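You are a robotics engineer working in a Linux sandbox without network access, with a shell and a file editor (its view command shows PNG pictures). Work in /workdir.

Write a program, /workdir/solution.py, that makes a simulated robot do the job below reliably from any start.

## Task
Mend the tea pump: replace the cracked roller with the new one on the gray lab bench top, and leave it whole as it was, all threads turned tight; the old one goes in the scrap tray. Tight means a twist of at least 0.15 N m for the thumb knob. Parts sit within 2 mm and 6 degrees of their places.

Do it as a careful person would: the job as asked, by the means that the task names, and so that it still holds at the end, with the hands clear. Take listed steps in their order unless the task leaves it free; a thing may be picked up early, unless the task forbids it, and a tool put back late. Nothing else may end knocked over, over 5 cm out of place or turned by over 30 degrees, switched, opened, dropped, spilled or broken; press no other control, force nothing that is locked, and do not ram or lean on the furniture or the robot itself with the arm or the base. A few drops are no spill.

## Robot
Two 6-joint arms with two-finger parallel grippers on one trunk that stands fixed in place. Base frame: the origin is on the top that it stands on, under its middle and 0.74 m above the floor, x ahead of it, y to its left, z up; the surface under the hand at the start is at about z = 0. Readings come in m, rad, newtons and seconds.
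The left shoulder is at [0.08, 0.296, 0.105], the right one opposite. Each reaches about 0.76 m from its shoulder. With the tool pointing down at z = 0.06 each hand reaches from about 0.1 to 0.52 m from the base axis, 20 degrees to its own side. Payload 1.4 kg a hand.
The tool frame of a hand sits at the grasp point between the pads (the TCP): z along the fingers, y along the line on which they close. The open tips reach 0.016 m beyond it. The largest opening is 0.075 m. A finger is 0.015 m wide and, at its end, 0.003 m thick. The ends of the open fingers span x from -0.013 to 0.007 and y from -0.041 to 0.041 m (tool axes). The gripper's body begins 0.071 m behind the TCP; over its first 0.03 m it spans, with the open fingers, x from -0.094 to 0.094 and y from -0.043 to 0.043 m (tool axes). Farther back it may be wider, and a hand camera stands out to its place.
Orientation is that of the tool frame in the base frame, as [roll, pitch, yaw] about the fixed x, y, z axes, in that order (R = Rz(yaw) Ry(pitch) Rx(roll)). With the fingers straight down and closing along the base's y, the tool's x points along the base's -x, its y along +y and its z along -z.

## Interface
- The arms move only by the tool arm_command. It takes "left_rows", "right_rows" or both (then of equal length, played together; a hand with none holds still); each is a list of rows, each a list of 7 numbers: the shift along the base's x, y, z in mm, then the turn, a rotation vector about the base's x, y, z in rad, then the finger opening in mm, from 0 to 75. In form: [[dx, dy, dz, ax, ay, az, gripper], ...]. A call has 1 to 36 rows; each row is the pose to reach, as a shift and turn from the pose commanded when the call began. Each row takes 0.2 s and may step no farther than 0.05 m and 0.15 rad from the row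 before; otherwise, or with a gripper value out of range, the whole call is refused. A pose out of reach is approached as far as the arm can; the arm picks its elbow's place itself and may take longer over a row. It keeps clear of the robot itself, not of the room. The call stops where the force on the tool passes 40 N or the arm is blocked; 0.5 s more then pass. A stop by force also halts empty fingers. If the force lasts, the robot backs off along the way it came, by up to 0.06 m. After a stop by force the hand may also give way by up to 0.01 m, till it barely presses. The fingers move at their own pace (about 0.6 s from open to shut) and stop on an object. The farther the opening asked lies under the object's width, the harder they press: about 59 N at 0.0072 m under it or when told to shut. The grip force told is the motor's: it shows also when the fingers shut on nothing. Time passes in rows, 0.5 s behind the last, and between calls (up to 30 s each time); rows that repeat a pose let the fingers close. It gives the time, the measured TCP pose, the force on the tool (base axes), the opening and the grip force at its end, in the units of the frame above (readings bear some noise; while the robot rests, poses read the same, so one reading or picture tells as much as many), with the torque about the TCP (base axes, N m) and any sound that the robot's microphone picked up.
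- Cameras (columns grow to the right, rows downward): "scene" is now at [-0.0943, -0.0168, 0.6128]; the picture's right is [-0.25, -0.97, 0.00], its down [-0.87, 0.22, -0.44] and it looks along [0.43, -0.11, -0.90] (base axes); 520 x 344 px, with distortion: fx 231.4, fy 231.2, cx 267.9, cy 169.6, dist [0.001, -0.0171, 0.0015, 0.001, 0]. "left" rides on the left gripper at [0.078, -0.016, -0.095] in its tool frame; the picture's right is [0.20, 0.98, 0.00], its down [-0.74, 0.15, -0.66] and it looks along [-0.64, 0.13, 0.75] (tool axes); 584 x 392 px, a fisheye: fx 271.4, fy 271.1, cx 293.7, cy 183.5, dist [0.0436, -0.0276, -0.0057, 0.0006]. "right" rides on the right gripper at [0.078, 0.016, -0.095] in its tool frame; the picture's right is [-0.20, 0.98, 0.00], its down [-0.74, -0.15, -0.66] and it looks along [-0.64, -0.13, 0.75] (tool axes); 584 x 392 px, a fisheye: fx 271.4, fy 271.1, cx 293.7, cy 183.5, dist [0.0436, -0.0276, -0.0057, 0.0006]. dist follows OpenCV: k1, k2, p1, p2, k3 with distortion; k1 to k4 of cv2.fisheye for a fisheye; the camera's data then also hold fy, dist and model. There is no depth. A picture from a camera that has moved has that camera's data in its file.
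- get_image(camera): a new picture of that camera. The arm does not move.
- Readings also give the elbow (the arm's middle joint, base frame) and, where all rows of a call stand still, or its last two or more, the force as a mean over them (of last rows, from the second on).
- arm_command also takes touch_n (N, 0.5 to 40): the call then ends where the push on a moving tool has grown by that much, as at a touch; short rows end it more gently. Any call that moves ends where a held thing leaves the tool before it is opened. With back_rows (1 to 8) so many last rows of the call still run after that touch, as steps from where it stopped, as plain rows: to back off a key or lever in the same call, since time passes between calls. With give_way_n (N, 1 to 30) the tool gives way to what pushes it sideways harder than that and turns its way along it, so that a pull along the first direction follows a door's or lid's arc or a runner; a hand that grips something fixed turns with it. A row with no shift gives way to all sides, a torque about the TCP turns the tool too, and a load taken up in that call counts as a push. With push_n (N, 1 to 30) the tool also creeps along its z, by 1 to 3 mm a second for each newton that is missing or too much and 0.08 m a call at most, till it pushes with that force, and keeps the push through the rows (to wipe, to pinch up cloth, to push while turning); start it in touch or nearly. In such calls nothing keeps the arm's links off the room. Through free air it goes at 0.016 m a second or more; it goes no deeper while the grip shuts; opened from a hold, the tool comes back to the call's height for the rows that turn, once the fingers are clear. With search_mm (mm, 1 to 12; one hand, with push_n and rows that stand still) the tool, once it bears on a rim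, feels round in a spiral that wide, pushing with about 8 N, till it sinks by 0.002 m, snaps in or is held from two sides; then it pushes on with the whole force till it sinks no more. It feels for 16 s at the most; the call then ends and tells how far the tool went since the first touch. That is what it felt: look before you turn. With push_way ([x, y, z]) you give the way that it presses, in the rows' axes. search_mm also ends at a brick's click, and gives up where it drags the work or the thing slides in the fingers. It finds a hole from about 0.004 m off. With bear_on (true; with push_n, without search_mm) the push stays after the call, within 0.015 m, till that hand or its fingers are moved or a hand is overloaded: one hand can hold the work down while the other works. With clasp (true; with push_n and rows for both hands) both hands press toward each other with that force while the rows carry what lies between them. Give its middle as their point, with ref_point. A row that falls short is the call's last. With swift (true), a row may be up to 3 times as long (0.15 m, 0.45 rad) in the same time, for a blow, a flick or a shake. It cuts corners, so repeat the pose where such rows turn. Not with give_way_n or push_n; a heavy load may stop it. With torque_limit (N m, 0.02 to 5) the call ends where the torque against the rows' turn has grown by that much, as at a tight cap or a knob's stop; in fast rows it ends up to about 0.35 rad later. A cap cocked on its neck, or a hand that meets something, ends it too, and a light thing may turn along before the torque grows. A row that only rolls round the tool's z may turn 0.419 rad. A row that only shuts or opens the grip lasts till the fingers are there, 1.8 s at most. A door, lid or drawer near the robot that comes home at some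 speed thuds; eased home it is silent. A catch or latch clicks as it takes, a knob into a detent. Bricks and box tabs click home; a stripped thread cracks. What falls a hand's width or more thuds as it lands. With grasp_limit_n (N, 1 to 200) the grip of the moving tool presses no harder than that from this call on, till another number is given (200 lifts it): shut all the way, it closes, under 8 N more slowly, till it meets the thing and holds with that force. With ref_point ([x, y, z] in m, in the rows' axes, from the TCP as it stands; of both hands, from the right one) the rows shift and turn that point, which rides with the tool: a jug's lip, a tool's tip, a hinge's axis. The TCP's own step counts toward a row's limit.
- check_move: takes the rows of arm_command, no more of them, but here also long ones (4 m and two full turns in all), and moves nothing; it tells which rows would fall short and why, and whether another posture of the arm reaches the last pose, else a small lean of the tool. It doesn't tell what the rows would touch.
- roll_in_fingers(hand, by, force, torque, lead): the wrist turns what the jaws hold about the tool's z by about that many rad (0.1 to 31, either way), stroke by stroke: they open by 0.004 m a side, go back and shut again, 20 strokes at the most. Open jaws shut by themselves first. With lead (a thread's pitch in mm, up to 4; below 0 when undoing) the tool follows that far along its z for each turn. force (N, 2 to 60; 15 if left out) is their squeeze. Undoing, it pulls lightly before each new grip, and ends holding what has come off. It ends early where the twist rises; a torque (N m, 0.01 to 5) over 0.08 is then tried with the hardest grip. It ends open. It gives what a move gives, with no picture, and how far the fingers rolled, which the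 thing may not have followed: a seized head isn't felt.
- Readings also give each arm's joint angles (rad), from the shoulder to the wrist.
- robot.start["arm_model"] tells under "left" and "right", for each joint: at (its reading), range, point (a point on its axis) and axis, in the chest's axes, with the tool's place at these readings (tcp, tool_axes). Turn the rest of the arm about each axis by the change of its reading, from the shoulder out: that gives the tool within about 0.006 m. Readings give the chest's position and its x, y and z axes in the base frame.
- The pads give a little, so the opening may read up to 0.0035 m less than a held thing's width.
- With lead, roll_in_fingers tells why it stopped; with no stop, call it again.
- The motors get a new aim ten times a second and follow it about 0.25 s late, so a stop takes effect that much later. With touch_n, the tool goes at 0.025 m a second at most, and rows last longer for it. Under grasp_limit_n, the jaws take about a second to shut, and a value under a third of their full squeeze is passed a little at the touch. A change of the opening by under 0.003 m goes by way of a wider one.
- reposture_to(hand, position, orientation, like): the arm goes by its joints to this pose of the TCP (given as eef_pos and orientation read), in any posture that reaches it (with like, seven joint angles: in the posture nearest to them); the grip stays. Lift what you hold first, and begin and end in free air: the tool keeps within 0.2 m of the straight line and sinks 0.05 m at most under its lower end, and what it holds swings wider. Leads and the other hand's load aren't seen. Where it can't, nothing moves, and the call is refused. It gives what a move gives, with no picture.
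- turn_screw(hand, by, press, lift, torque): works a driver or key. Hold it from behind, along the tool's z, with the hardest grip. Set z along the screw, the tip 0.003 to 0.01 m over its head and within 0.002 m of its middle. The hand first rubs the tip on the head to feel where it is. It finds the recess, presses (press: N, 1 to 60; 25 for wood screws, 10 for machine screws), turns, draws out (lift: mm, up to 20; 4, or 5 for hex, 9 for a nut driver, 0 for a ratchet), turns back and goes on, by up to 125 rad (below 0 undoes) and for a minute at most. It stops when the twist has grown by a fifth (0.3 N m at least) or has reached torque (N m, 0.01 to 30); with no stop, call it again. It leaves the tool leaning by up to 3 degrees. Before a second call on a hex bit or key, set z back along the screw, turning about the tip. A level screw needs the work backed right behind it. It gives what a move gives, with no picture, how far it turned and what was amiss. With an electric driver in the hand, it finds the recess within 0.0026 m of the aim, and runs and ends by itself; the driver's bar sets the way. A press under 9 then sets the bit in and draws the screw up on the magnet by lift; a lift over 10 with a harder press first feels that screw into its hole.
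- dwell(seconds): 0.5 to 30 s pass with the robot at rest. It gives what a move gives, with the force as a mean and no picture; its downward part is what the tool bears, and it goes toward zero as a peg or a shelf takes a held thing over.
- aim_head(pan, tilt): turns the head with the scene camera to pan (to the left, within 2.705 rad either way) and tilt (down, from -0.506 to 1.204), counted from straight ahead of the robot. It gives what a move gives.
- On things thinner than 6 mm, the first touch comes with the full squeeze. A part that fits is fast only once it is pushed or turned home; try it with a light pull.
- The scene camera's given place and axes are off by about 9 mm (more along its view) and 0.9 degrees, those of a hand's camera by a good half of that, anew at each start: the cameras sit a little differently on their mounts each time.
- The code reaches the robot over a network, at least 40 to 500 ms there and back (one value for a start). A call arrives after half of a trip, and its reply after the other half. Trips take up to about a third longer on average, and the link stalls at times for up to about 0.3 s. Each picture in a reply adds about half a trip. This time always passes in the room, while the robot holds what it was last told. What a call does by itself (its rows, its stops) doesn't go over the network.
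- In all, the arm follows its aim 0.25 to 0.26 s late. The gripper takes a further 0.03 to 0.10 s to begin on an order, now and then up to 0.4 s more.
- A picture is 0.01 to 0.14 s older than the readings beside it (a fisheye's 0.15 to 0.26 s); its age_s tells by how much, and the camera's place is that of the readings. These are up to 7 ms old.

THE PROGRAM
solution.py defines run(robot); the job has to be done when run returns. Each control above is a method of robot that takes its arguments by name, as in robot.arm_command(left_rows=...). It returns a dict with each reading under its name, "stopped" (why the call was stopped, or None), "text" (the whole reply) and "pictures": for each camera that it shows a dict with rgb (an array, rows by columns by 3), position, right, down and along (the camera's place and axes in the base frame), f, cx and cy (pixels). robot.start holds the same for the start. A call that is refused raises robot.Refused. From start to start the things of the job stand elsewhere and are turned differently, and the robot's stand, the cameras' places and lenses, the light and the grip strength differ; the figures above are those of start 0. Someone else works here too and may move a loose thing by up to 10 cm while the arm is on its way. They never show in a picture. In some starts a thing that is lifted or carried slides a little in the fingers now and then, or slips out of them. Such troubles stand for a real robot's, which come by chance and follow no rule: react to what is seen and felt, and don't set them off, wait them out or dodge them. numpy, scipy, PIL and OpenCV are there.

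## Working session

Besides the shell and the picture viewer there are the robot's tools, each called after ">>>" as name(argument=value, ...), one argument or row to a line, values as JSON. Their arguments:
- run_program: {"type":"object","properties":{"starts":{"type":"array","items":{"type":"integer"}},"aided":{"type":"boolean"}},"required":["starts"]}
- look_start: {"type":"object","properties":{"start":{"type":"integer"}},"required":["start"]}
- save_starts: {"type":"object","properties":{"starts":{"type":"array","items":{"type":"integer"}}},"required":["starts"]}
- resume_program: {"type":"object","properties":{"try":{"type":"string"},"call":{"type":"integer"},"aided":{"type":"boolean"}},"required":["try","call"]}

Start 0 reads:
time_s: 0.0
left_eef_pos: [0.3874, 0.2212, 0.1302]
left_orientation: [3.136, -0.026, -3.142]
left_contact_force: [-0.1, 0.0, -0.3]
left_wrist_torque: [0.01, 0.0, -0.02]
left_gripper_width: 0.075
left_finger_force: 0.0
left_joint angles: [0.209, 0.452, 0.0, 1.253, 1.464, 1.571, 0.209]
left_elbow: [0.192, 0.2718, 0.3418]
right_eef_pos: [0.3975, -0.2969, 0.1182]
right_orientation: [3.14, -0.037, 3.138]
right_contact_force: [0.0, -0.3, -0.1]
right_wrist_torque: [0.0, 0.0, 0.0]
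right_gripper_width: 0.075
right_finger_force: 0.1
right_joint angles: [0.005, 0.464, 0.0, 1.285, 1.429, 1.569, 0.01]
right_elbow: [0.198, -0.2989, 0.3411]
chest position: [0.0001, 0.0, 0.105]
chest axes: [[1.0, 0.0, 0.0], [0.0, 1.0, 0.0], [0.0, 0.0, 1.0]]
head pan, tilt: [-0.25, 1.114]
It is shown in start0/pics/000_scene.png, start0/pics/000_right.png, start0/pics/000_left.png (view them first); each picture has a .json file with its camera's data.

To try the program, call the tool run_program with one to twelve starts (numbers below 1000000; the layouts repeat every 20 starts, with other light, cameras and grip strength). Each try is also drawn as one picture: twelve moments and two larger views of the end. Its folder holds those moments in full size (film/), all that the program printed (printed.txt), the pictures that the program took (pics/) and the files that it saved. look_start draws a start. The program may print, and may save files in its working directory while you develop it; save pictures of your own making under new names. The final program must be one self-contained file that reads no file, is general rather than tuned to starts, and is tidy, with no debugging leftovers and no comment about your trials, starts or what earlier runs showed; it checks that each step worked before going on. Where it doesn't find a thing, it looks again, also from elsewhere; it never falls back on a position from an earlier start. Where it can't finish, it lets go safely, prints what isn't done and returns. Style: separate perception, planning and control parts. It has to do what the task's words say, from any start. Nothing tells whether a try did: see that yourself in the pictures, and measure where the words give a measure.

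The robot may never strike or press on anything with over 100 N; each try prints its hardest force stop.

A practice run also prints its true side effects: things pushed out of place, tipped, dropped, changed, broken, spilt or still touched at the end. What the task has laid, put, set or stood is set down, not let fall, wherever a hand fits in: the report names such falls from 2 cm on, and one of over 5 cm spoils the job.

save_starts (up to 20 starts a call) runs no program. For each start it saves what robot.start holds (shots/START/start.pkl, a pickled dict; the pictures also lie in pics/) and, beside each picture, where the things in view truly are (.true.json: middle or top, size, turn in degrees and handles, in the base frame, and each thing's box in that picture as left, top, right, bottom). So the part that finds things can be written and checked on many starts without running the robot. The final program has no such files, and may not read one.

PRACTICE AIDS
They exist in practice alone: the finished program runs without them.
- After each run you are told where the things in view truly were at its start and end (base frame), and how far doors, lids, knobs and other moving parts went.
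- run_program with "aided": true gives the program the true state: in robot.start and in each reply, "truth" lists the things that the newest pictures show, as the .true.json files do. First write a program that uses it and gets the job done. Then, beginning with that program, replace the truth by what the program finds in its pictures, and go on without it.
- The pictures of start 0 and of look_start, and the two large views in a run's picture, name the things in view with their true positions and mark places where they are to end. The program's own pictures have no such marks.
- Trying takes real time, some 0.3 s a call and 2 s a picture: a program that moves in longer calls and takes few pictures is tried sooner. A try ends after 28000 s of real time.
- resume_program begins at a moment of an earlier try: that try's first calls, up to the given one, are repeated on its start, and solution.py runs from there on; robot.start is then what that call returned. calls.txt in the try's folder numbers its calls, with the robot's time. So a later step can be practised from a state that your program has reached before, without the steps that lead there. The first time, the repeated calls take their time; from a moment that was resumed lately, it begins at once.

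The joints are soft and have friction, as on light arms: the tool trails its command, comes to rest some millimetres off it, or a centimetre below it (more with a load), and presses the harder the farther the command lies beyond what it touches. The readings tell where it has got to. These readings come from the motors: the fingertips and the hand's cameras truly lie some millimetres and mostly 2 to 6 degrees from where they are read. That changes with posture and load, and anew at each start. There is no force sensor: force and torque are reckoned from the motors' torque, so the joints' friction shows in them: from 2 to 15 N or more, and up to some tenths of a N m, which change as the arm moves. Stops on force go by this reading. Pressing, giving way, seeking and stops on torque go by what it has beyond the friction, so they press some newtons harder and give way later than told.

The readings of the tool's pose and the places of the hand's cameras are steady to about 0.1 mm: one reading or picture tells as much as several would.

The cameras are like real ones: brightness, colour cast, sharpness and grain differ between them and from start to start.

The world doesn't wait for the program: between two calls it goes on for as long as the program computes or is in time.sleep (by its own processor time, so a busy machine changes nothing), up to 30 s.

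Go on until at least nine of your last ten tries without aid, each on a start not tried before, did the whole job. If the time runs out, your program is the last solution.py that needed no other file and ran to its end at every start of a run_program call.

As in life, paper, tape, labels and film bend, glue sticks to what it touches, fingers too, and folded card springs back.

```bash
cd /workdir; ls -laR . | head -50; cat start0/pics/*.json; nproc; free -g; python3 -c "import cv2, scipy, numpy; print(cv2.__version__, scipy.__version__, numpy.__version__)"
```

```text
.:
total 16
drwxr-xr-x  4 agent agent 4096 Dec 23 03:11 .
drwxr-xr-x 22 root  root  4096 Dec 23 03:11 ..
drwxr-xr-x  2 agent agent 4096 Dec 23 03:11 pics
drwxr-xr-x  3 agent agent 4096 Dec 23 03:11 start0

./pics:
total 8
drwxr-xr-x 2 agent agent 4096 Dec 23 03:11 .
drwxr-xr-x 4 agent agent 4096 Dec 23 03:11 ..

./start0:
total 12
drwxr-xr-x 3 agent agent 4096 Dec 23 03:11 .
drwxr-xr-x 4 agent agent 4096 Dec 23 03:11 ..
drwxr-xr-x 2 agent agent 4096 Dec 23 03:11 pics

./start0/pics:
total 948
drwxr-xr-x 2 agent agent   4096 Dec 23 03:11 .
drwxr-xr-x 3 agent agent   4096 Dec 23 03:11 ..
-rw-r--r-- 1 agent agent    273 Jan  1  1970 000_left.json
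-rw-r--r-- 1 agent agent 297739 Jan  1  1970 000_left.png
-rw-r--r-- 1 agent agent    275 Jan  1  1970 000_right.json
-rw-r--r-- 1 agent agent 344524 Jan  1  1970 000_right.png
-rw-r--r-- 1 agent agent    277 Jan  1  1970 000_scene.json
-rw-r--r-- 1 agent agent 300795 Jan  1  1970 000_scene.png
{"position": [0.3118, 0.2049, 0.228], "right": [-0.2046, 0.9788, 0.011], "down": [0.7557, 0.1508, 0.6374], "along": [0.6223, 0.1388, -0.7704], "f": 271.4, "cx": 293.7, "cy": 183.5, "fy": 271.1, "dist": [0.0436, -0.0276, -0.0057, 0.0006], "model": "fisheye", "age_s": 0.168}{"position": [0.323, -0.2803, 0.2156], "right": [0.2052, 0.9787, -0.005], "down": [0.7614, -0.1564, 0.6292], "along": [0.615, -0.1329, -0.7772], "f": 271.4, "cx": 293.7, "cy": 183.5, "fy": 271.1, "dist": [0.0436, -0.0276, -0.0057, 0.0006], "model": "fisheye", "age_s": 0.229}{"position": [-0.0943, -0.0168, 0.6128], "right": [-0.2476, -0.9689, 0.0], "down": [-0.8692, 0.2222, -0.4417], "along": [0.4279, -0.1094, -0.8972], "f": 231.4, "cx": 267.9, "cy": 169.6, "fy": 231.2, "dist": [0.001, -0.0171, 0.0015, 0.001, 0], "model": "radial", "age_s": 0.019}2
               total        used        free      shared  buff/cache   available
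Mem:               3           0           3           0           0           3
Swap:              0           0           0
4.12.0 1.16.1 2.3.5
```

View /workdir/start0/pics/000_scene.png

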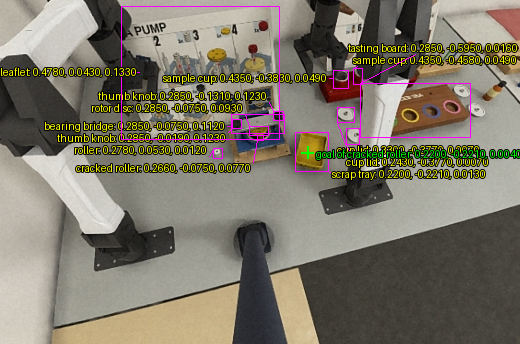

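View /workdir/start0/pics/000_right.png

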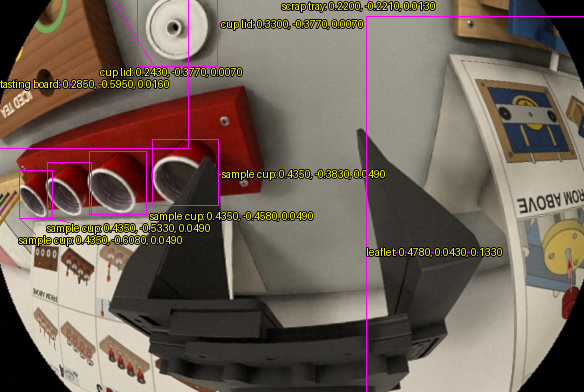

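View /workdir/start0/pics/000_left.png

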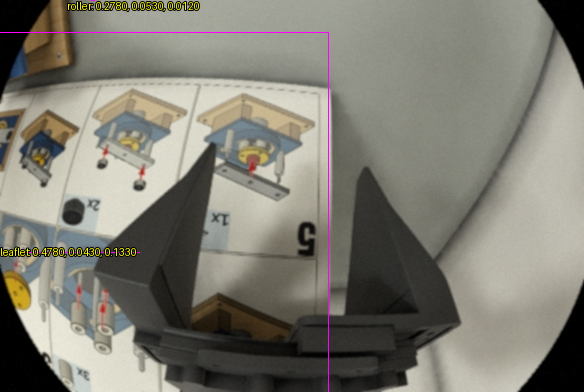

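>>> save_starts(
  starts=[0,1,2,3,4,5,6,7,8,9,10,11,12,13,14,15,16,17,18,19],
)

```text
shots/0: start.pkl, pics/000_scene.true.json, pics/000_right.true.json, pics/000_left.true.json
shots/1: start.pkl, pics/000_scene.true.json, pics/000_right.true.json, pics/000_left.true.json
shots/2: start.pkl, pics/000_scene.true.json, pics/000_right.true.json, pics/000_left.true.json
shots/3: start.pkl, pics/000_scene.true.json, pics/000_right.true.json, pics/000_left.true.json
shots/4: start.pkl, pics/000_scene.true.json, pics/000_right.true.json, pics/000_left.true.json
shots/5: start.pkl, pics/000_scene.true.json, pics/000_right.true.json, pics/000_left.true.json
shots/6: start.pkl, pics/000_scene.true.json, pics/000_right.true.json, pics/000_left.true.json
shots/7: start.pkl, pics/000_scene.true.json, pics/000_right.true.json, pics/000_left.true.json
shots/8: start.pkl, pics/000_scene.true.json, pics/000_right.true.json, pics/000_left.true.json
shots/9: start.pkl, pics/000_scene.true.json, pics/000_right.true.json, pics/000_left.true.json
shots/10: start.pkl, pics/000_scene.true.json, pics/000_right.true.json, pics/000_left.true.json
shots/11: start.pkl, pics/000_scene.true.json, pics/000_right.true.json, pics/000_left.true.json
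shots/12: start.pkl, pics/000_scene.true.json, pics/000_right.true.json, pics/000_left.true.json
shots/13: start.pkl, pics/000_scene.true.json, pics/000_right.true.json, pics/000_left.true.json
shots/14: start.pkl, pics/000_scene.true.json, pics/000_right.true.json, pics/000_left.true.json
shots/15: start.pkl, pics/000_scene.true.json, pics/000_right.true.json, pics/000_left.true.json
shots/16: start.pkl, pics/000_scene.true.json, pics/000_right.true.json, pics/000_left.true.json
shots/17: start.pkl, pics/000_scene.true.json, pics/000_right.true.json, pics/000_left.true.json
shots/18: start.pkl, pics/000_scene.true.json, pics/000_right.true.json, pics/000_left.true.json
shots/19: start.pkl, pics/000_scene.true.json, pics/000_right.true.json, pics/000_left.true.json
```

>>> look_start(
  start=1,
)

```text
time_s: 0.0
left_eef_pos: [0.3973, 0.2966, 0.1102]
left_orientation: [-3.136, -0.024, -3.141]
left_contact_force: [-1.0, -0.3, -0.5]
left_wrist_torque: [-0.01, 0.0, 0.0]
left_gripper_width: 0.075
left_finger_force: 0.0
left_joint angles: [0.007, 0.45, 0.0, 1.333, 1.381, 1.566, 0.007]
left_elbow: [0.195, 0.2991, 0.3429]
right_eef_pos: [0.3972, -0.2966, 0.1186]
right_orientation: [3.136, -0.037, -3.14]
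right_contact_force: [0.1, 0.8, 0.9]
right_wrist_torque: [-0.01, -0.03, -0.01]
right_gripper_width: 0.075
right_finger_force: 0.2
right_joint angles: [0.007, 0.464, 0.0, 1.283, 1.431, 1.566, 0.005]
right_elbow: [0.1982, -0.299, 0.3407]
chest position: [0.0, 0.0, 0.1051]
chest axes: [[1.0, 0.0, 0.0], [0.0, 1.0, 0.0], [0.0, 0.0, 1.0]]
head pan, tilt: [-0.429, 1.201]
pictures: runs/002_start1/pics/000_scene.png, runs/002_start1/pics/000_right.png, runs/002_start1/pics/000_left.png
```

```bash
cd /workdir; cat shots/0/pics/000_scene.true.json; echo; python3 -c "
import pickle
d=pickle.load(open('shots/0/start.pkl','rb'))
for k,v in d.items():
    if k=='pictures':
        for c,p in v.items(): print(c,{a:(b if a!='rgb' else b.shape) for a,b in p.items()})
    else: print(repr(k),v)
"; ls shots/0/pics
```

```text
{"time_s": 0.0, "things": [{"name": "roller", "centre": [0.278, 0.053, 0.012], "size": [0.018, 0.017, 0.024], "yaw": 44.0, "tilt": 0, "foot_top_z": [0.0, 0.024], "box": [213, 148, 222, 158]}, {"name": "rotor disc", "centre": [0.285, -0.075, 0.093], "size": [0.054, 0.053, 0.008], "yaw": -90.0, "tilt": 0, "foot_top_z": [0.089, 0.097], "box": [249, 126, 268, 135]}, {"name": "bearing bridge", "centre": [0.285, -0.075, 0.112], "size": [0.136, 0.032, 0.008], "yaw": -90.0, "tilt": 0, "foot_top_z": [0.108, 0.116], "box": [231, 114, 284, 133]}, {"name": "thumb knob", "centre": [0.285, -0.019, 0.123], "size": [0.024, 0.024, 0.014], "yaw": -90.0, "tilt": 0, "foot_top_z": [0.116, 0.13], "box": [232, 119, 241, 128]}, {"name": "thumb knob", "centre": [0.285, -0.131, 0.123], "size": [0.024, 0.024, 0.014], "yaw": -90.0, "tilt": 0, "foot_top_z": [0.116, 0.13], "box": [273, 111, 283, 120]}, {"name": "cracked roller", "centre": [0.266, -0.075, 0.077], "size": [0.018, 0.017, 0.024], "yaw":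 -90.0, "tilt": 0, "foot_top_z": [0.065, 0.089], "box": [257, 135, 263, 140]}, {"name": "scrap tray", "top": [0.22, -0.221, 0.004], "size": [0.072, 0.102], "yaw": -118.0}, {"name": "sample cup", "centre": [0.435, -0.383, 0.049], "size": [0.049, 0.048, 0.047], "yaw": -90.0, "tilt": 0, "foot_top_z": [0.025, 0.072], "box": [333, 70, 348, 88]}, {"name": "cup lid", "centre": [0.33, -0.377, 0.007], "size": [0.054, 0.053, 0.013], "yaw": -90.0, "tilt": 0, "foot_top_z": [0.0, 0.013], "box": [337, 107, 354, 122]}, {"name": "sample cup", "centre": [0.435, -0.458, 0.049], "size": [0.049, 0.048, 0.047], "yaw": -90.0, "tilt": 0, "foot_top_z": [0.025, 0.072], "box": [353, 68, 362, 84]}, {"name": "leaflet", "centre": [0.478, 0.043, 0.133], "size": [0.42, 0.193, 0.265], "yaw": -91.0, "tilt": 0, "foot_top_z": [0.0, 0.265], "box": [121, 6, 279, 139]}, {"name": "cup lid", "centre": [0.243, -0.377, 0.007], "size": [0.054, 0.053, 0.013], "yaw": -90.0, "tilt": 0, "foot_top_z": [0.0, 0.013], "box": [346, 128, 359, 144]}, {"name": "scrap tray", "centre": [0.22, -0.221, 0.013], "size": [0.08, 0.11, 0.025], "yaw": -118.0, "tilt": 0, "foot_top_z": [0.0, 0.025], "box": [295, 132, 328, 171]}, {"name": "sample cup", "centre": [0.435, -0.533, 0.049], "size": [0.049, 0.048, 0.047], "yaw": -90.0, "tilt": 0, "foot_top_z": [0.025, 0.072]}, {"name": "sample cup", "centre": [0.435, -0.608, 0.049], "size": [0.049, 0.048, 0.047], "yaw": -90.0, "tilt": 0, "foot_top_z": [0.025, 0.072]}, {"name": "tasting board", "centre": [0.285, -0.595, 0.016], "size": [0.31, 0.14, 0.032], "yaw": -90.0, "tilt": 0, "foot_top_z": [0.0, 0.032], "box": [360, 83, 470, 137]}]}
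'stopped' None
'text' time_s: 0.0
left_eef_pos: [0.3874, 0.2212, 0.1302]
left_orientation: [3.136, -0.026, -3.142]
left_contact_force: [-0.1, 0.0, -0.3]
left_wrist_torque: [0.01, 0.0, -0.02]
left_gripper_width: 0.075
left_finger_force: 0.0
left_joint angles: [0.209, 0.452, 0.0, 1.253, 1.464, 1.571, 0.209]
left_elbow: [0.192, 0.2718, 0.3418]
right_eef_pos: [0.3975, -0.2969, 0.1182]
right_orientation: [3.14, -0.037, 3.138]
right_contact_force: [0.0, -0.3, -0.1]
right_wrist_torque: [0.0, 0.0, 0.0]
right_gripper_width: 0.075
right_finger_force: 0.1
right_joint angles: [0.005, 0.464, 0.0, 1.285, 1.429, 1.569, 0.01]
right_elbow: [0.198, -0.2989, 0.3411]
chest position: [0.0001, 0.0, 0.105]
chest axes: [[1.0, 0.0, 0.0], [0.0, 1.0, 0.0], [0.0, 0.0, 1.0]]
head pan, tilt: [-0.25, 1.114]
'time_s' 0.0
'left_eef_pos' [0.3874, 0.2212, 0.1302]
'left_orientation' [3.136, -0.026, -3.142]
'left_contact_force' [-0.1, 0.0, -0.3]
'left_wrist_torque' [0.01, 0.0, -0.02]
'left_gripper_width' 0.075
'left_finger_force' 0.0
'left_joint angles' [0.209, 0.452, 0.0, 1.253, 1.464, 1.571, 0.209]
'left_elbow' [0.192, 0.2718, 0.3418]
'right_eef_pos' [0.3975, -0.2969, 0.1182]
'right_orientation' [3.14, -0.037, 3.138]
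'right_contact_force' [0.0, -0.3, -0.1]
'right_wrist_torque' [0.0, 0.0, 0.0]
'right_gripper_width' 0.075
'right_finger_force' 0.1
'right_joint angles' [0.005, 0.464, 0.0, 1.285, 1.429, 1.569, 0.01]
'right_elbow' [0.198, -0.2989, 0.3411]
'chest position' [0.0001, 0.0, 0.105]
'chest axes' [[1.0, 0.0, 0.0], [0.0, 1.0, 0.0], [0.0, 0.0, 1.0]]
'head pan, tilt' [-0.25, 1.114]
scene {'position': array([-0.0943, -0.0168,  0.6128]), 'right': array([-0.2476, -0.9689,  0.    ]), 'down': array([-0.8692,  0.2222, -0.4417]), 'along': array([ 0.4279, -0.1094, -0.8972]), 'f': 231.4, 'cx': 267.9, 'cy': 169.6, 'fy': 231.2, 'dist': array([ 0.001 , -0.0171,  0.0015,  0.001 ,  0.    ]), 'model': 'radial', 'age_s': 0.019, 'rgb': (344, 520, 3)}
right {'position': array([ 0.323 , -0.2803,  0.2156]), 'right': array([ 0.2052,  0.9787, -0.005 ]), 'down': array([ 0.7614, -0.1564,  0.6292]), 'along': array([ 0.615 , -0.1329, -0.7772]), 'f': 271.4, 'cx': 293.7, 'cy': 183.5, 'fy': 271.1, 'dist': array([ 0.0436, -0.0276, -0.0057,  0.0006]), 'model': 'fisheye', 'age_s': 0.229, 'rgb': (392, 584, 3)}
left {'position': array([0.3118, 0.2049, 0.228 ]), 'right': array([-0.2046,  0.9788,  0.011 ]), 'down': array([0.7557, 0.1508, 0.6374]), 'along': array([ 0.6223,  0.1388, -0.7704]), 'f': 271.4, 'cx': 293.7, 'cy': 183.5, 'fy': 271.1, 'dist': array([ 0.0436, -0.0276, -0.0057,  0.0006]), 'model': 'fisheye', 'age_s': 0.168, 'rgb': (392, 584, 3)}
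'arm_model' {'left': {'at': [0.20892, 0.45256, 0.0, 1.25262, 1.46398, 1.57062, 0.20909], 'range': [[-2.58309, 3.01942], [-1.53589, 2.05949], [0.0, 0.0], [0.03491, 3.05433], [-1.53589, 1.53589], [0.03491, 3.10669], [-2.05949, 2.05949]], 'point': [[0.06, 0.3, -0.0409], [0.0796, 0.2958, 0.0], [0.0796, 0.2958, 0.0], [0.1925, 0.2719, 0.2375], [0.4379, 0.2198, 0.2641], [0.4745, 0.2121, 0.1891], [0.4349, 0.2205, 0.1549]], 'axis': [[0.0, 0.0, -1.0], [0.2074, 0.9782, 0.0], [0.0, 0.0, 0.0], [0.2074, 0.9782, 0.0], [0.2074, 0.9782, 0.0], [0.9779, -0.2074, -0.0275], [0.027, -0.0055, 0.9996]], 'slides': [False, False, False, False, False, False, False], 'tcp': [0.3874, 0.2212, 0.0251], 'tool_axes': [[-0.9996, -0.0003, 0.027], [-0.0001, 1.0, 0.0055], [-0.027, 0.0055, -0.9996]]}, 'right': {'at': [0.00593, 0.46496, 0.0, 1.28369, 1.42925, 1.56818, 0.00995], 'range': [[-2.58309, 3.01942], [-1.53589, 2.05949], [0.0, 0.0], [0.03491, 3.05433], [-1.53589, 1.53589], [0.03491, 3.10669], [-2.05949, 2.05949]], 'point': [[0.06, -0.3, -0.0409], [0.08, -0.2999, 0.0], [0.08, -0.2999, 0.0], [0.1984, -0.2992, 0.236], [0.4501, -0.2977, 0.2517], [0.4869, -0.2975, 0.1764], [0.4461, -0.2976, 0.1425]], 'axis': [[0.0, 0.0, 1.0], [-0.0059, 1.0, 0.0], [0.0, 0.0, 0.0], [-0.0059, 1.0, 0.0], [-0.0059, 1.0, 0.0], [-0.9993, -0.0059, 0.0362], [-0.0362, 0.0024, -0.9993]], 'slides': [False, False, False, False, False, False, False], 'tcp': [0.3974, -0.2971, 0.0132], 'tool_axes': [[-0.9993, 0.0041, 0.0362], [0.0042, 1.0, 0.0022], [-0.0362, 0.0024, -0.9993]]}}
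000_left.json
000_left.png
000_left.true.json
000_right.json
000_right.png
000_right.true.json
000_scene.json
000_scene.png
000_scene.true.json
```

```bash
cd /workdir; mkdir -p v; python3 -c "
from PIL import Image
im=Image.open('shots/0/pics/000_scene.png').crop((110,0,370,190)).resize((1300,950),Image.LANCZOS); im.save('v/a.png')
W=Image.new('RGB',(520*4,344*5))
for i in range(20):
    W.paste(Image.open(f'shots/{i}/pics/000_scene.png'),((i%4)*520,(i//4)*344))
W.save('v/all.png')
"
```

```text
(no output)
```

View /workdir/v/a.png

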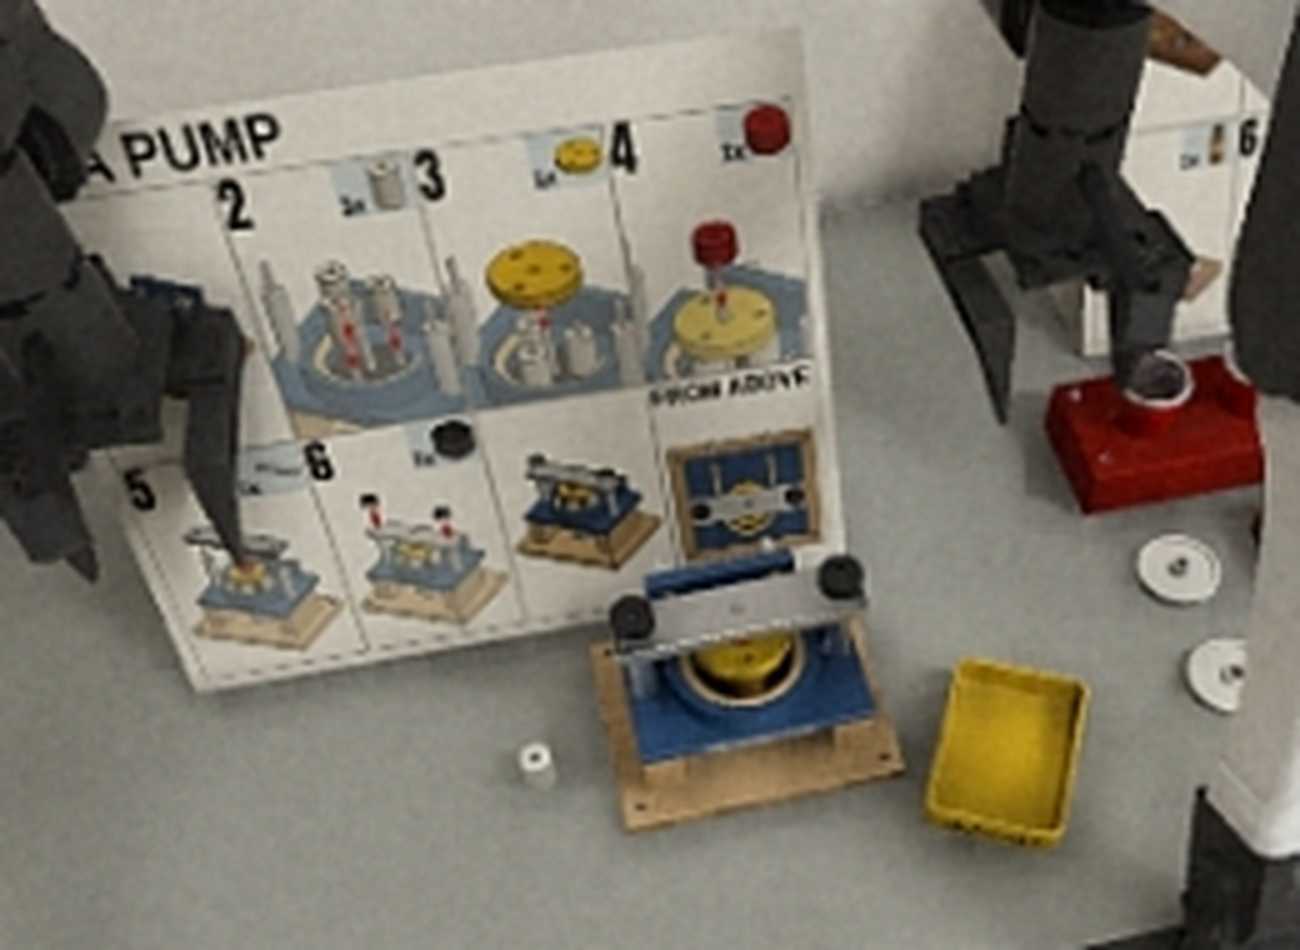

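View /workdir/v/all.png

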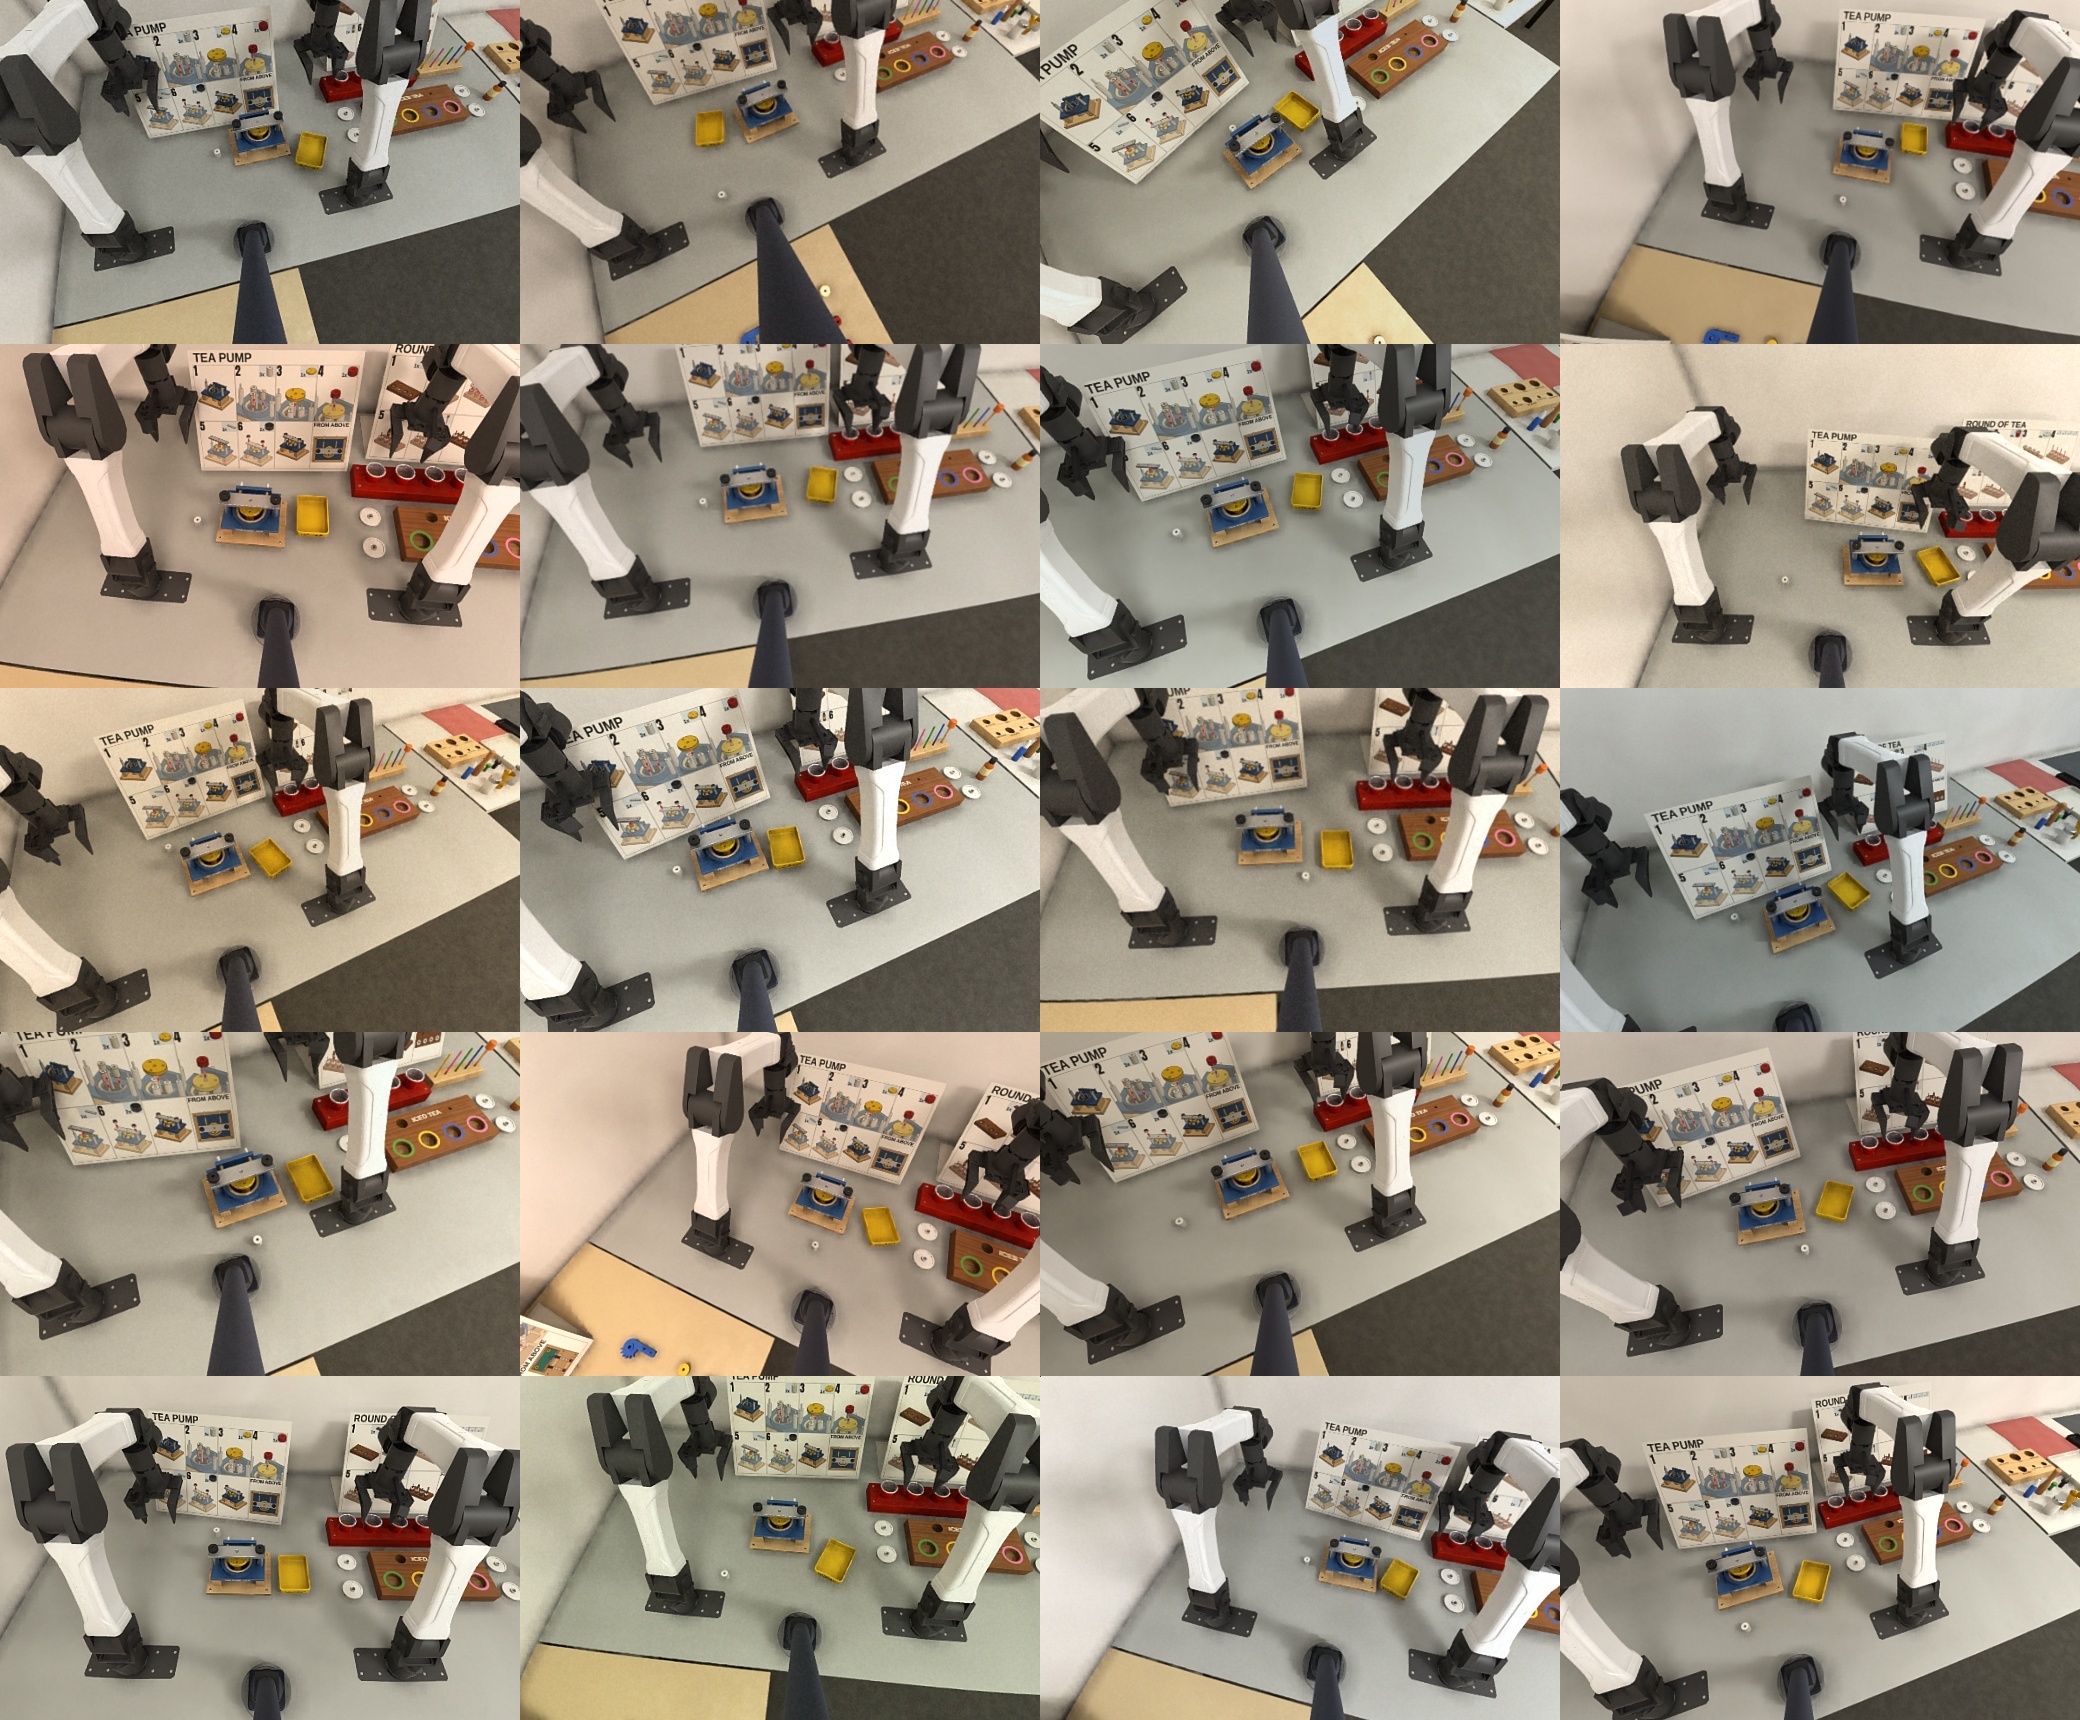

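```bash
cd /workdir; python3 -c "
import json,pickle
names=set()
for i in range(20):
    th={}
    for c in ['scene','left','right']:
        for t in json.load(open(f'shots/{i}/pics/000_{c}.true.json'))['things']:
            names.add(t['name'])
            if 'centre' in t: th[(t['name'],tuple(t['centre']))]=t
    d=pickle.load(open(f'shots/{i}/start.pkl','rb'))
    print(i,d['left_eef_pos'],d['right_eef_pos'],d['head pan, tilt'],d['pictures']['scene']['position'],d['pictures']['scene']['f'],d['pictures']['left']['f'],d['pictures']['right']['f'])
    for (n,c),t in th.items():
        if n not in('sample cup','tasting board','thumb knob'): print('    ',n,c,t['size'],t['yaw'],t['tilt']) if abs(c[1])<0.4 and c[0]>0 else None
print(names)
"
```

```text
0 [0.3874, 0.2212, 0.1302] [0.3975, -0.2969, 0.1182] [-0.25, 1.114] [-0.0943 -0.0168  0.6128] 231.4 271.4 271.4
     roller (0.278, 0.053, 0.012) [0.018, 0.017, 0.024] 44.0 0
     rotor disc (0.285, -0.075, 0.093) [0.054, 0.053, 0.008] -90.0 0
     bearing bridge (0.285, -0.075, 0.112) [0.136, 0.032, 0.008] -90.0 0
     cracked roller (0.266, -0.075, 0.077) [0.018, 0.017, 0.024] -90.0 0
     cup lid (0.33, -0.377, 0.007) [0.054, 0.053, 0.013] -90.0 0
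     leaflet (0.478, 0.043, 0.133) [0.42, 0.193, 0.265] -91.0 0
     cup lid (0.243, -0.377, 0.007) [0.054, 0.053, 0.013] -90.0 0
     scrap tray (0.22, -0.221, 0.013) [0.08, 0.11, 0.025] -118.0 0
1 [0.3973, 0.2966, 0.1102] [0.3972, -0.2966, 0.1186] [-0.429, 1.201] [-0.1049 -0.0252  0.6072] 226.0 271.4 271.4
     roller (0.107, 0.081, 0.012) [0.018, 0.017, 0.024] -138.0 0
     roller (0.294, -0.141, 0.077) [0.018, 0.017, 0.024] -90.0 0
     rotor disc (0.285, -0.125, 0.093) [0.054, 0.053, 0.008] -90.0 0
     bearing bridge (0.285, -0.125, 0.112) [0.136, 0.032, 0.008] -90.0 0
     cracked roller (0.266, -0.125, 0.077) [0.018, 0.017, 0.024] -90.0 0
     scrap tray (0.319, 0.044, 0.013) [0.08, 0.11, 0.025] -108.0 0
     leaflet (0.567, -0.038, 0.133) [0.42, 0.193, 0.265] -95.0 0
2 [0.3961, 0.2967, 0.1093] [0.3985, -0.2972, 0.117] [-0.698, 1.199] [-0.1136 -0.0389  0.6073] 245.5 271.4 271.4
     roller (0.297, -0.102, 0.012) [0.018, 0.017, 0.024] 107.0 0
     rotor disc (0.185, -0.125, 0.093) [0.054, 0.053, 0.008] -90.0 0
     bearing bridge (0.185, -0.125, 0.112) [0.136, 0.032, 0.008] -90.0 0
     cracked roller (0.166, -0.125, 0.077) [0.018, 0.017, 0.024] -90.0 0
     scrap tray (0.231, -0.276, 0.013) [0.08, 0.11, 0.025] -81.0 0
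     leaflet (0.465, -0.007, 0.133) [0.42, 0.193, 0.265] -79.0 0
3 [0.3982, 0.2966, 0.1087] [0.3973, -0.2964, 0.118] [0.204, 1.04] [-0.088   0.0148  0.6179] 226.3 271.4 271.4
     roller (0.143, 0.015, 0.012) [0.018, 0.017, 0.024] 63.0 0
     rotor disc (0.285, -0.025, 0.093) [0.054, 0.053, 0.008] -90.0 0
     bearing bridge (0.285, -0.025, 0.112) [0.136, 0.032, 0.008] -90.0 0
     cup lid (0.33, -0.327, 0.007) [0.054, 0.053, 0.013] -90.0 0
     scrap tray (0.4, -0.177, 0.013) [0.08, 0.11, 0.025] -92.0 0
     cup lid (0.243, -0.327, 0.007) [0.054, 0.053, 0.013] -90.0 0
     leaflet (0.598, -0.095, 0.133) [0.42, 0.193, 0.265] -86.0 0
4 [0.3973, 0.2969, 0.1276] [0.3968, -0.2974, 0.1187] [0.079, 1.03] [-0.0859  0.0058  0.6187] 271.5 271.4 271.4
     roller (0.225, 0.212, 0.012) [0.018, 0.017, 0.024] -163.0 0
     rotor disc (0.235, 0.075, 0.093) [0.054, 0.053, 0.008] -90.0 0
     bearing bridge (0.235, 0.075, 0.112) [0.136, 0.032, 0.008] -90.0 0
     cracked roller (0.216, 0.075, 0.077) [0.018, 0.017, 0.024] -90.0 0
     cup lid (0.28, -0.227, 0.007) [0.054, 0.053, 0.013] -90.0 0
     cup lid (0.193, -0.227, 0.007) [0.054, 0.053, 0.013] -90.0 0
5 [0.3982, 0.2964, 0.1] [0.3981, -0.2967, 0.1163] [-0.161, 1.077] [-0.0901 -0.0113  0.6153] 245.9 271.4 271.4
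     roller (0.295, 0.165, 0.012) [0.018, 0.017, 0.024] 16.0 0
     rotor disc (0.285, 0.025, 0.093) [0.054, 0.053, 0.008] -90.0 0
     bearing bridge (0.285, 0.025, 0.112) [0.136, 0.032, 0.008] -90.0 0
     cracked roller (0.266, 0.025, 0.077) [0.018, 0.017, 0.024] -90.0 0
     cup lid (0.33, -0.277, 0.007) [0.054, 0.053, 0.013] -90.0 0
     scrap tray (0.303, -0.175, 0.013) [0.08, 0.11, 0.025] -109.0 0
     cup lid (0.243, -0.277, 0.007) [0.054, 0.053, 0.013] -90.0 0
6 [0.3975, 0.2971, 0.1101] [0.3959, -0.2972, 0.1192] [-0.33, 1.049] [-0.091  -0.0236  0.6173] 268.7 271.4 271.4
     roller (0.29, 0.186, 0.012) [0.018, 0.017, 0.024] -116.0 0
     rotor disc (0.285, 0.025, 0.093) [0.054, 0.053, 0.008] -90.0 0
     bearing bridge (0.285, 0.025, 0.112) [0.136, 0.032, 0.008] -90.0 0
     cracked roller (0.266, 0.025, 0.077) [0.018, 0.017, 0.024] -90.0 0
     cup lid (0.33, -0.277, 0.007) [0.054, 0.053, 0.013] -90.0 0
     cup lid (0.243, -0.277, 0.007) [0.054, 0.053, 0.013] -90.0 0
     scrap tray (0.306, -0.166, 0.013) [0.08, 0.11, 0.025] -114.0 0
     leaflet (0.532, 0.066, 0.133) [0.42, 0.193, 0.265] -88.0 0
7 [0.3978, 0.2963, 0.1211] [0.3055, -0.2974, 0.1247] [-0.002, 0.88] [-7.520e-02 -1.000e-04  6.308e-01] 228.4 271.4 271.4
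     roller (0.184, 0.128, 0.012) [0.018, 0.017, 0.024] -130.0 0
     rotor disc (0.235, -0.125, 0.093) [0.054, 0.053, 0.008] -90.0 0
     bearing bridge (0.235, -0.125, 0.112) [0.136, 0.032, 0.008] -90.0 0
     cracked roller (0.216, -0.125, 0.077) [0.018, 0.017, 0.024] -90.0 0
     scrap tray (0.233, -0.32, 0.013) [0.08, 0.11, 0.025] -74.0 0
     leaflet (0.484, -0.132, 0.133) [0.42, 0.193, 0.265] -98.0 0
8 [0.3963, 0.297, 0.11] [0.3976, -0.2965, 0.1183] [-0.396, 0.993] [-0.089  -0.0297  0.6216] 245.2 271.4 271.4
     roller (0.402, 0.085, 0.012) [0.018, 0.017, 0.024] 115.0 0
     rotor disc (0.285, -0.025, 0.093) [0.054, 0.053, 0.008] -90.0 0
     bearing bridge (0.285, -0.025, 0.112) [0.136, 0.032, 0.008] -90.0 0
     cracked roller (0.266, -0.025, 0.077) [0.018, 0.017, 0.024] -90.0 0
     cup lid (0.33, -0.327, 0.007) [0.054, 0.053, 0.013] -90.0 0
     cup lid (0.243, -0.327, 0.007) [0.054, 0.053, 0.013] -90.0 0
     scrap tray (0.253, -0.182, 0.013) [0.08, 0.11, 0.025] -76.0 0
     leaflet (0.581, -0.056, 0.133) [0.42, 0.193, 0.265] -85.0 0
9 [0.3873, 0.221, 0.1285] [0.3983, -0.2966, 0.1183] [-0.4, 1.033] [-0.0917 -0.0289  0.6185] 273.9 271.4 271.4
     roller (0.296, 0.1, 0.012) [0.018, 0.017, 0.024] -9.0 0
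     roller (0.294, -0.009, 0.077) [0.018, 0.017, 0.024] -90.0 0
     rotor disc (0.285, -0.025, 0.093) [0.054, 0.053, 0.008] -90.0 0
     bearing bridge (0.285, -0.025, 0.112) [0.136, 0.032, 0.008] -90.0 0
     cracked roller (0.266, -0.025, 0.077) [0.018, 0.017, 0.024] -90.0 0
     cup lid (0.33, -0.327, 0.007) [0.054, 0.053, 0.013] -90.0 0
     cup lid (0.243, -0.327, 0.007) [0.054, 0.053, 0.013] -90.0 0
     scrap tray (0.263, -0.17, 0.013) [0.08, 0.11, 0.025] -101.0 0
     leaflet (0.51, 0.026, 0.133) [0.42, 0.193, 0.265] -82.0 0
10 [0.3987, 0.2968, 0.116] [0.3984, -0.2965, 0.1177] [-0.054, 1.089] [-0.0903 -0.0037  0.6146] 257.9 271.4 271.4
     roller (0.179, -0.016, 0.012) [0.018, 0.017, 0.024] 156.0 0
     rotor disc (0.285, 0.075, 0.093) [0.054, 0.053, 0.008] -90.0 0
     bearing bridge (0.285, 0.075, 0.112) [0.136, 0.032, 0.008] -90.0 0
     cracked roller (0.266, 0.075, 0.077) [0.018, 0.017, 0.024] -90.0 0
     cup lid (0.33, -0.227, 0.007) [0.054, 0.053, 0.013] -90.0 0
     leaflet (0.558, 0.185, 0.133) [0.42, 0.193, 0.265] -82.0 0
     cup lid (0.243, -0.227, 0.007) [0.054, 0.053, 0.013] -90.0 0
     scrap tray (0.255, -0.103, 0.013) [0.08, 0.11, 0.025] -92.0 0
11 [0.3972, 0.2966, 0.1127] [0.3984, -0.2971, 0.1204] [-0.377, 0.859] [-0.08   -0.0317  0.6325] 233.4 271.4 271.4
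     roller (0.306, 0.084, 0.012) [0.018, 0.017, 0.024] -102.0 0
     rotor disc (0.235, -0.075, 0.093) [0.054, 0.053, 0.008] -90.0 0
     bearing bridge (0.235, -0.075, 0.112) [0.136, 0.032, 0.008] -90.0 0
     cracked roller (0.216, -0.075, 0.077) [0.018, 0.017, 0.024] -90.0 0
     scrap tray (0.269, -0.242, 0.013) [0.08, 0.11, 0.025] -73.0 0
     cup lid (0.28, -0.377, 0.007) [0.054, 0.053, 0.013] -90.0 0
     cup lid (0.193, -0.377, 0.007) [0.054, 0.053, 0.013] -90.0 0
     leaflet (0.455, -0.015, 0.133) [0.42, 0.193, 0.265] -88.0 0
12 [0.3976, 0.2963, 0.1242] [0.3974, -0.2965, 0.118] [-0.361, 1.143] [-0.0988 -0.0232  0.6109] 273.0 271.4 271.4
     roller (0.066, -0.065, 0.012) [0.018, 0.017, 0.024] -85.0 0
     rotor disc (0.185, -0.075, 0.093) [0.054, 0.053, 0.008] -90.0 0
     bearing bridge (0.185, -0.075, 0.112) [0.136, 0.032, 0.008] -90.0 0
     cracked roller (0.166, -0.075, 0.077) [0.018, 0.017, 0.024] -90.0 0
     cup lid (0.23, -0.377, 0.007) [0.054, 0.053, 0.013] -90.0 0
     leaflet (0.457, 0.074, 0.133) [0.42, 0.193, 0.265] -103.0 0
     scrap tray (0.168, -0.233, 0.013) [0.08, 0.11, 0.025] -89.0 0
13 [0.3978, 0.2967, 0.1131] [0.3954, -0.2971, 0.122] [0.396, 1.023] [-0.0909  0.0289  0.6193] 238.6 271.4 271.4
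     roller (0.159, 0.051, 0.012) [0.018, 0.017, 0.024] -124.0 0
     rotor disc (0.285, 0.075, 0.093) [0.054, 0.053, 0.008] -90.0 0
     bearing bridge (0.285, 0.075, 0.112) [0.136, 0.032, 0.008] -90.0 0
     cracked roller (0.266, 0.075, 0.077) [0.018, 0.017, 0.024] -90.0 0
     cup lid (0.33, -0.227, 0.007) [0.054, 0.053, 0.013] -90.0 0
     cup lid (0.243, -0.227, 0.007) [0.054, 0.053, 0.013] -90.0 0
     scrap tray (0.289, -0.097, 0.013) [0.08, 0.11, 0.025] -62.0 0
     leaflet (0.557, 0.084, 0.133) [0.42, 0.193, 0.265] -88.0 0
14 [0.3989, 0.2968, 0.1165] [0.3977, -0.2969, 0.1176] [-0.398, 1.084] [-0.0953 -0.0271  0.6148] 268.3 271.4 271.4
     roller (0.257, 0.162, 0.012) [0.018, 0.017, 0.024] -12.0 0
     rotor disc (0.285, -0.025, 0.093) [0.054, 0.053, 0.008] -90.0 0
     bearing bridge (0.285, -0.025, 0.112) [0.136, 0.032, 0.008] -90.0 0
     cracked roller (0.266, -0.025, 0.077) [0.018, 0.017, 0.024] -90.0 0
     cup lid (0.33, -0.327, 0.007) [0.054, 0.053, 0.013] -90.0 0
     scrap tray (0.297, -0.218, 0.013) [0.08, 0.11, 0.025] -93.0 0
     cup lid (0.243, -0.327, 0.007) [0.054, 0.053, 0.013] -90.0 0
     leaflet (0.56, 0.106, 0.133) [0.42, 0.193, 0.265] -87.0 0
15 [0.3054, 0.2972, 0.121] [0.397, -0.297, 0.1183] [-0.209, 0.998] [-0.085  -0.0159  0.6212] 267.0 271.4 271.4
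     roller (0.176, -0.001, 0.012) [0.018, 0.017, 0.024] 44.0 0
     roller (0.294, 0.091, 0.077) [0.018, 0.017, 0.024] -90.0 0
     rotor disc (0.285, 0.075, 0.093) [0.054, 0.053, 0.008] -90.0 0
     bearing bridge (0.285, 0.075, 0.112) [0.136, 0.032, 0.008] -90.0 0
     cracked roller (0.266, 0.075, 0.077) [0.018, 0.017, 0.024] -90.0 0
     cup lid (0.33, -0.227, 0.007) [0.054, 0.053, 0.013] -90.0 0
     cup lid (0.243, -0.227, 0.007) [0.054, 0.053, 0.013] -90.0 0
     scrap tray (0.297, -0.104, 0.013) [0.08, 0.11, 0.025] 62.0 0
16 [0.3942, 0.2964, 0.111] [0.3971, -0.2967, 0.1187] [0.01, 0.922] [-0.0779  0.001   0.6273] 255.4 271.4 271.4
     roller (0.431, 0.157, 0.012) [0.018, 0.017, 0.024] -76.0 0
     rotor disc (0.285, 0.075, 0.093) [0.054, 0.053, 0.008] -90.0 0
     bearing bridge (0.285, 0.075, 0.112) [0.136, 0.032, 0.008] -90.0 0
     cracked roller (0.266, 0.075, 0.077) [0.018, 0.017, 0.024] -90.0 0
     cup lid (0.33, -0.227, 0.007) [0.054, 0.053, 0.013] -90.0 0
     cup lid (0.243, -0.227, 0.007) [0.054, 0.053, 0.013] -90.0 0
     leaflet (0.596, 0.153, 0.133) [0.42, 0.193, 0.265] -98.0 0
17 [0.3985, 0.2965, 0.1099] [0.3975, -0.2969, 0.1178] [0.103, 1.061] [-0.0884  0.0075  0.6165] 242.8 271.4 271.4
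     roller (0.137, 0.209, 0.012) [0.018, 0.017, 0.024] -82.0 0
     rotor disc (0.285, 0.075, 0.093) [0.054, 0.053, 0.008] -90.0 0
     bearing bridge (0.285, 0.075, 0.112) [0.136, 0.032, 0.008] -90.0 0
     cracked roller (0.266, 0.075, 0.077) [0.018, 0.017, 0.024] -90.0 0
     cup lid (0.33, -0.227, 0.007) [0.054, 0.053, 0.013] -90.0 0
     cup lid (0.243, -0.227, 0.007) [0.054, 0.053, 0.013] -90.0 0
18 [0.3933, 0.2966, 0.1114] [0.3967, -0.2969, 0.1184] [0.248, 0.962] [-0.0831  0.0194  0.624 ] 227.5 271.4 271.4
     roller (0.28, 0.106, 0.012) [0.018, 0.017, 0.024] -137.0 0
     rotor disc (0.285, -0.025, 0.093) [0.054, 0.053, 0.008] -90.0 0
     bearing bridge (0.285, -0.025, 0.112) [0.136, 0.032, 0.008] -90.0 0
     cup lid (0.33, -0.327, 0.007) [0.054, 0.053, 0.013] -90.0 0
     cup lid (0.243, -0.327, 0.007) [0.054, 0.053, 0.013] -90.0 0
     scrap tray (0.284, -0.174, 0.013) [0.08, 0.11, 0.025] -113.0 0
     leaflet (0.579, -0.054, 0.133) [0.42, 0.193, 0.265] -99.0 0
19 [0.3968, 0.2964, 0.1106] [0.398, -0.2968, 0.1182] [-0.319, 0.953] [-0.084  -0.0251  0.6248] 249.5 271.4 271.4
     roller (0.156, 0.099, 0.012) [0.018, 0.017, 0.024] -159.0 0
     rotor disc (0.285, 0.075, 0.093) [0.054, 0.053, 0.008] -90.0 0
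     bearing bridge (0.285, 0.075, 0.112) [0.136, 0.032, 0.008] -90.0 0
     cracked roller (0.266, 0.075, 0.077) [0.018, 0.017, 0.024] -90.0 0
     cup lid (0.33, -0.227, 0.007) [0.054, 0.053, 0.013] -90.0 0
     cup lid (0.243, -0.227, 0.007) [0.054, 0.053, 0.013] -90.0 0
{'thumb knob', 'sample cup', 'rotor disc', 'tasting board', 'leaflet', 'roller', 'scrap tray', 'cracked roller', 'bearing bridge', 'cup lid', 'reusable straw'}
```

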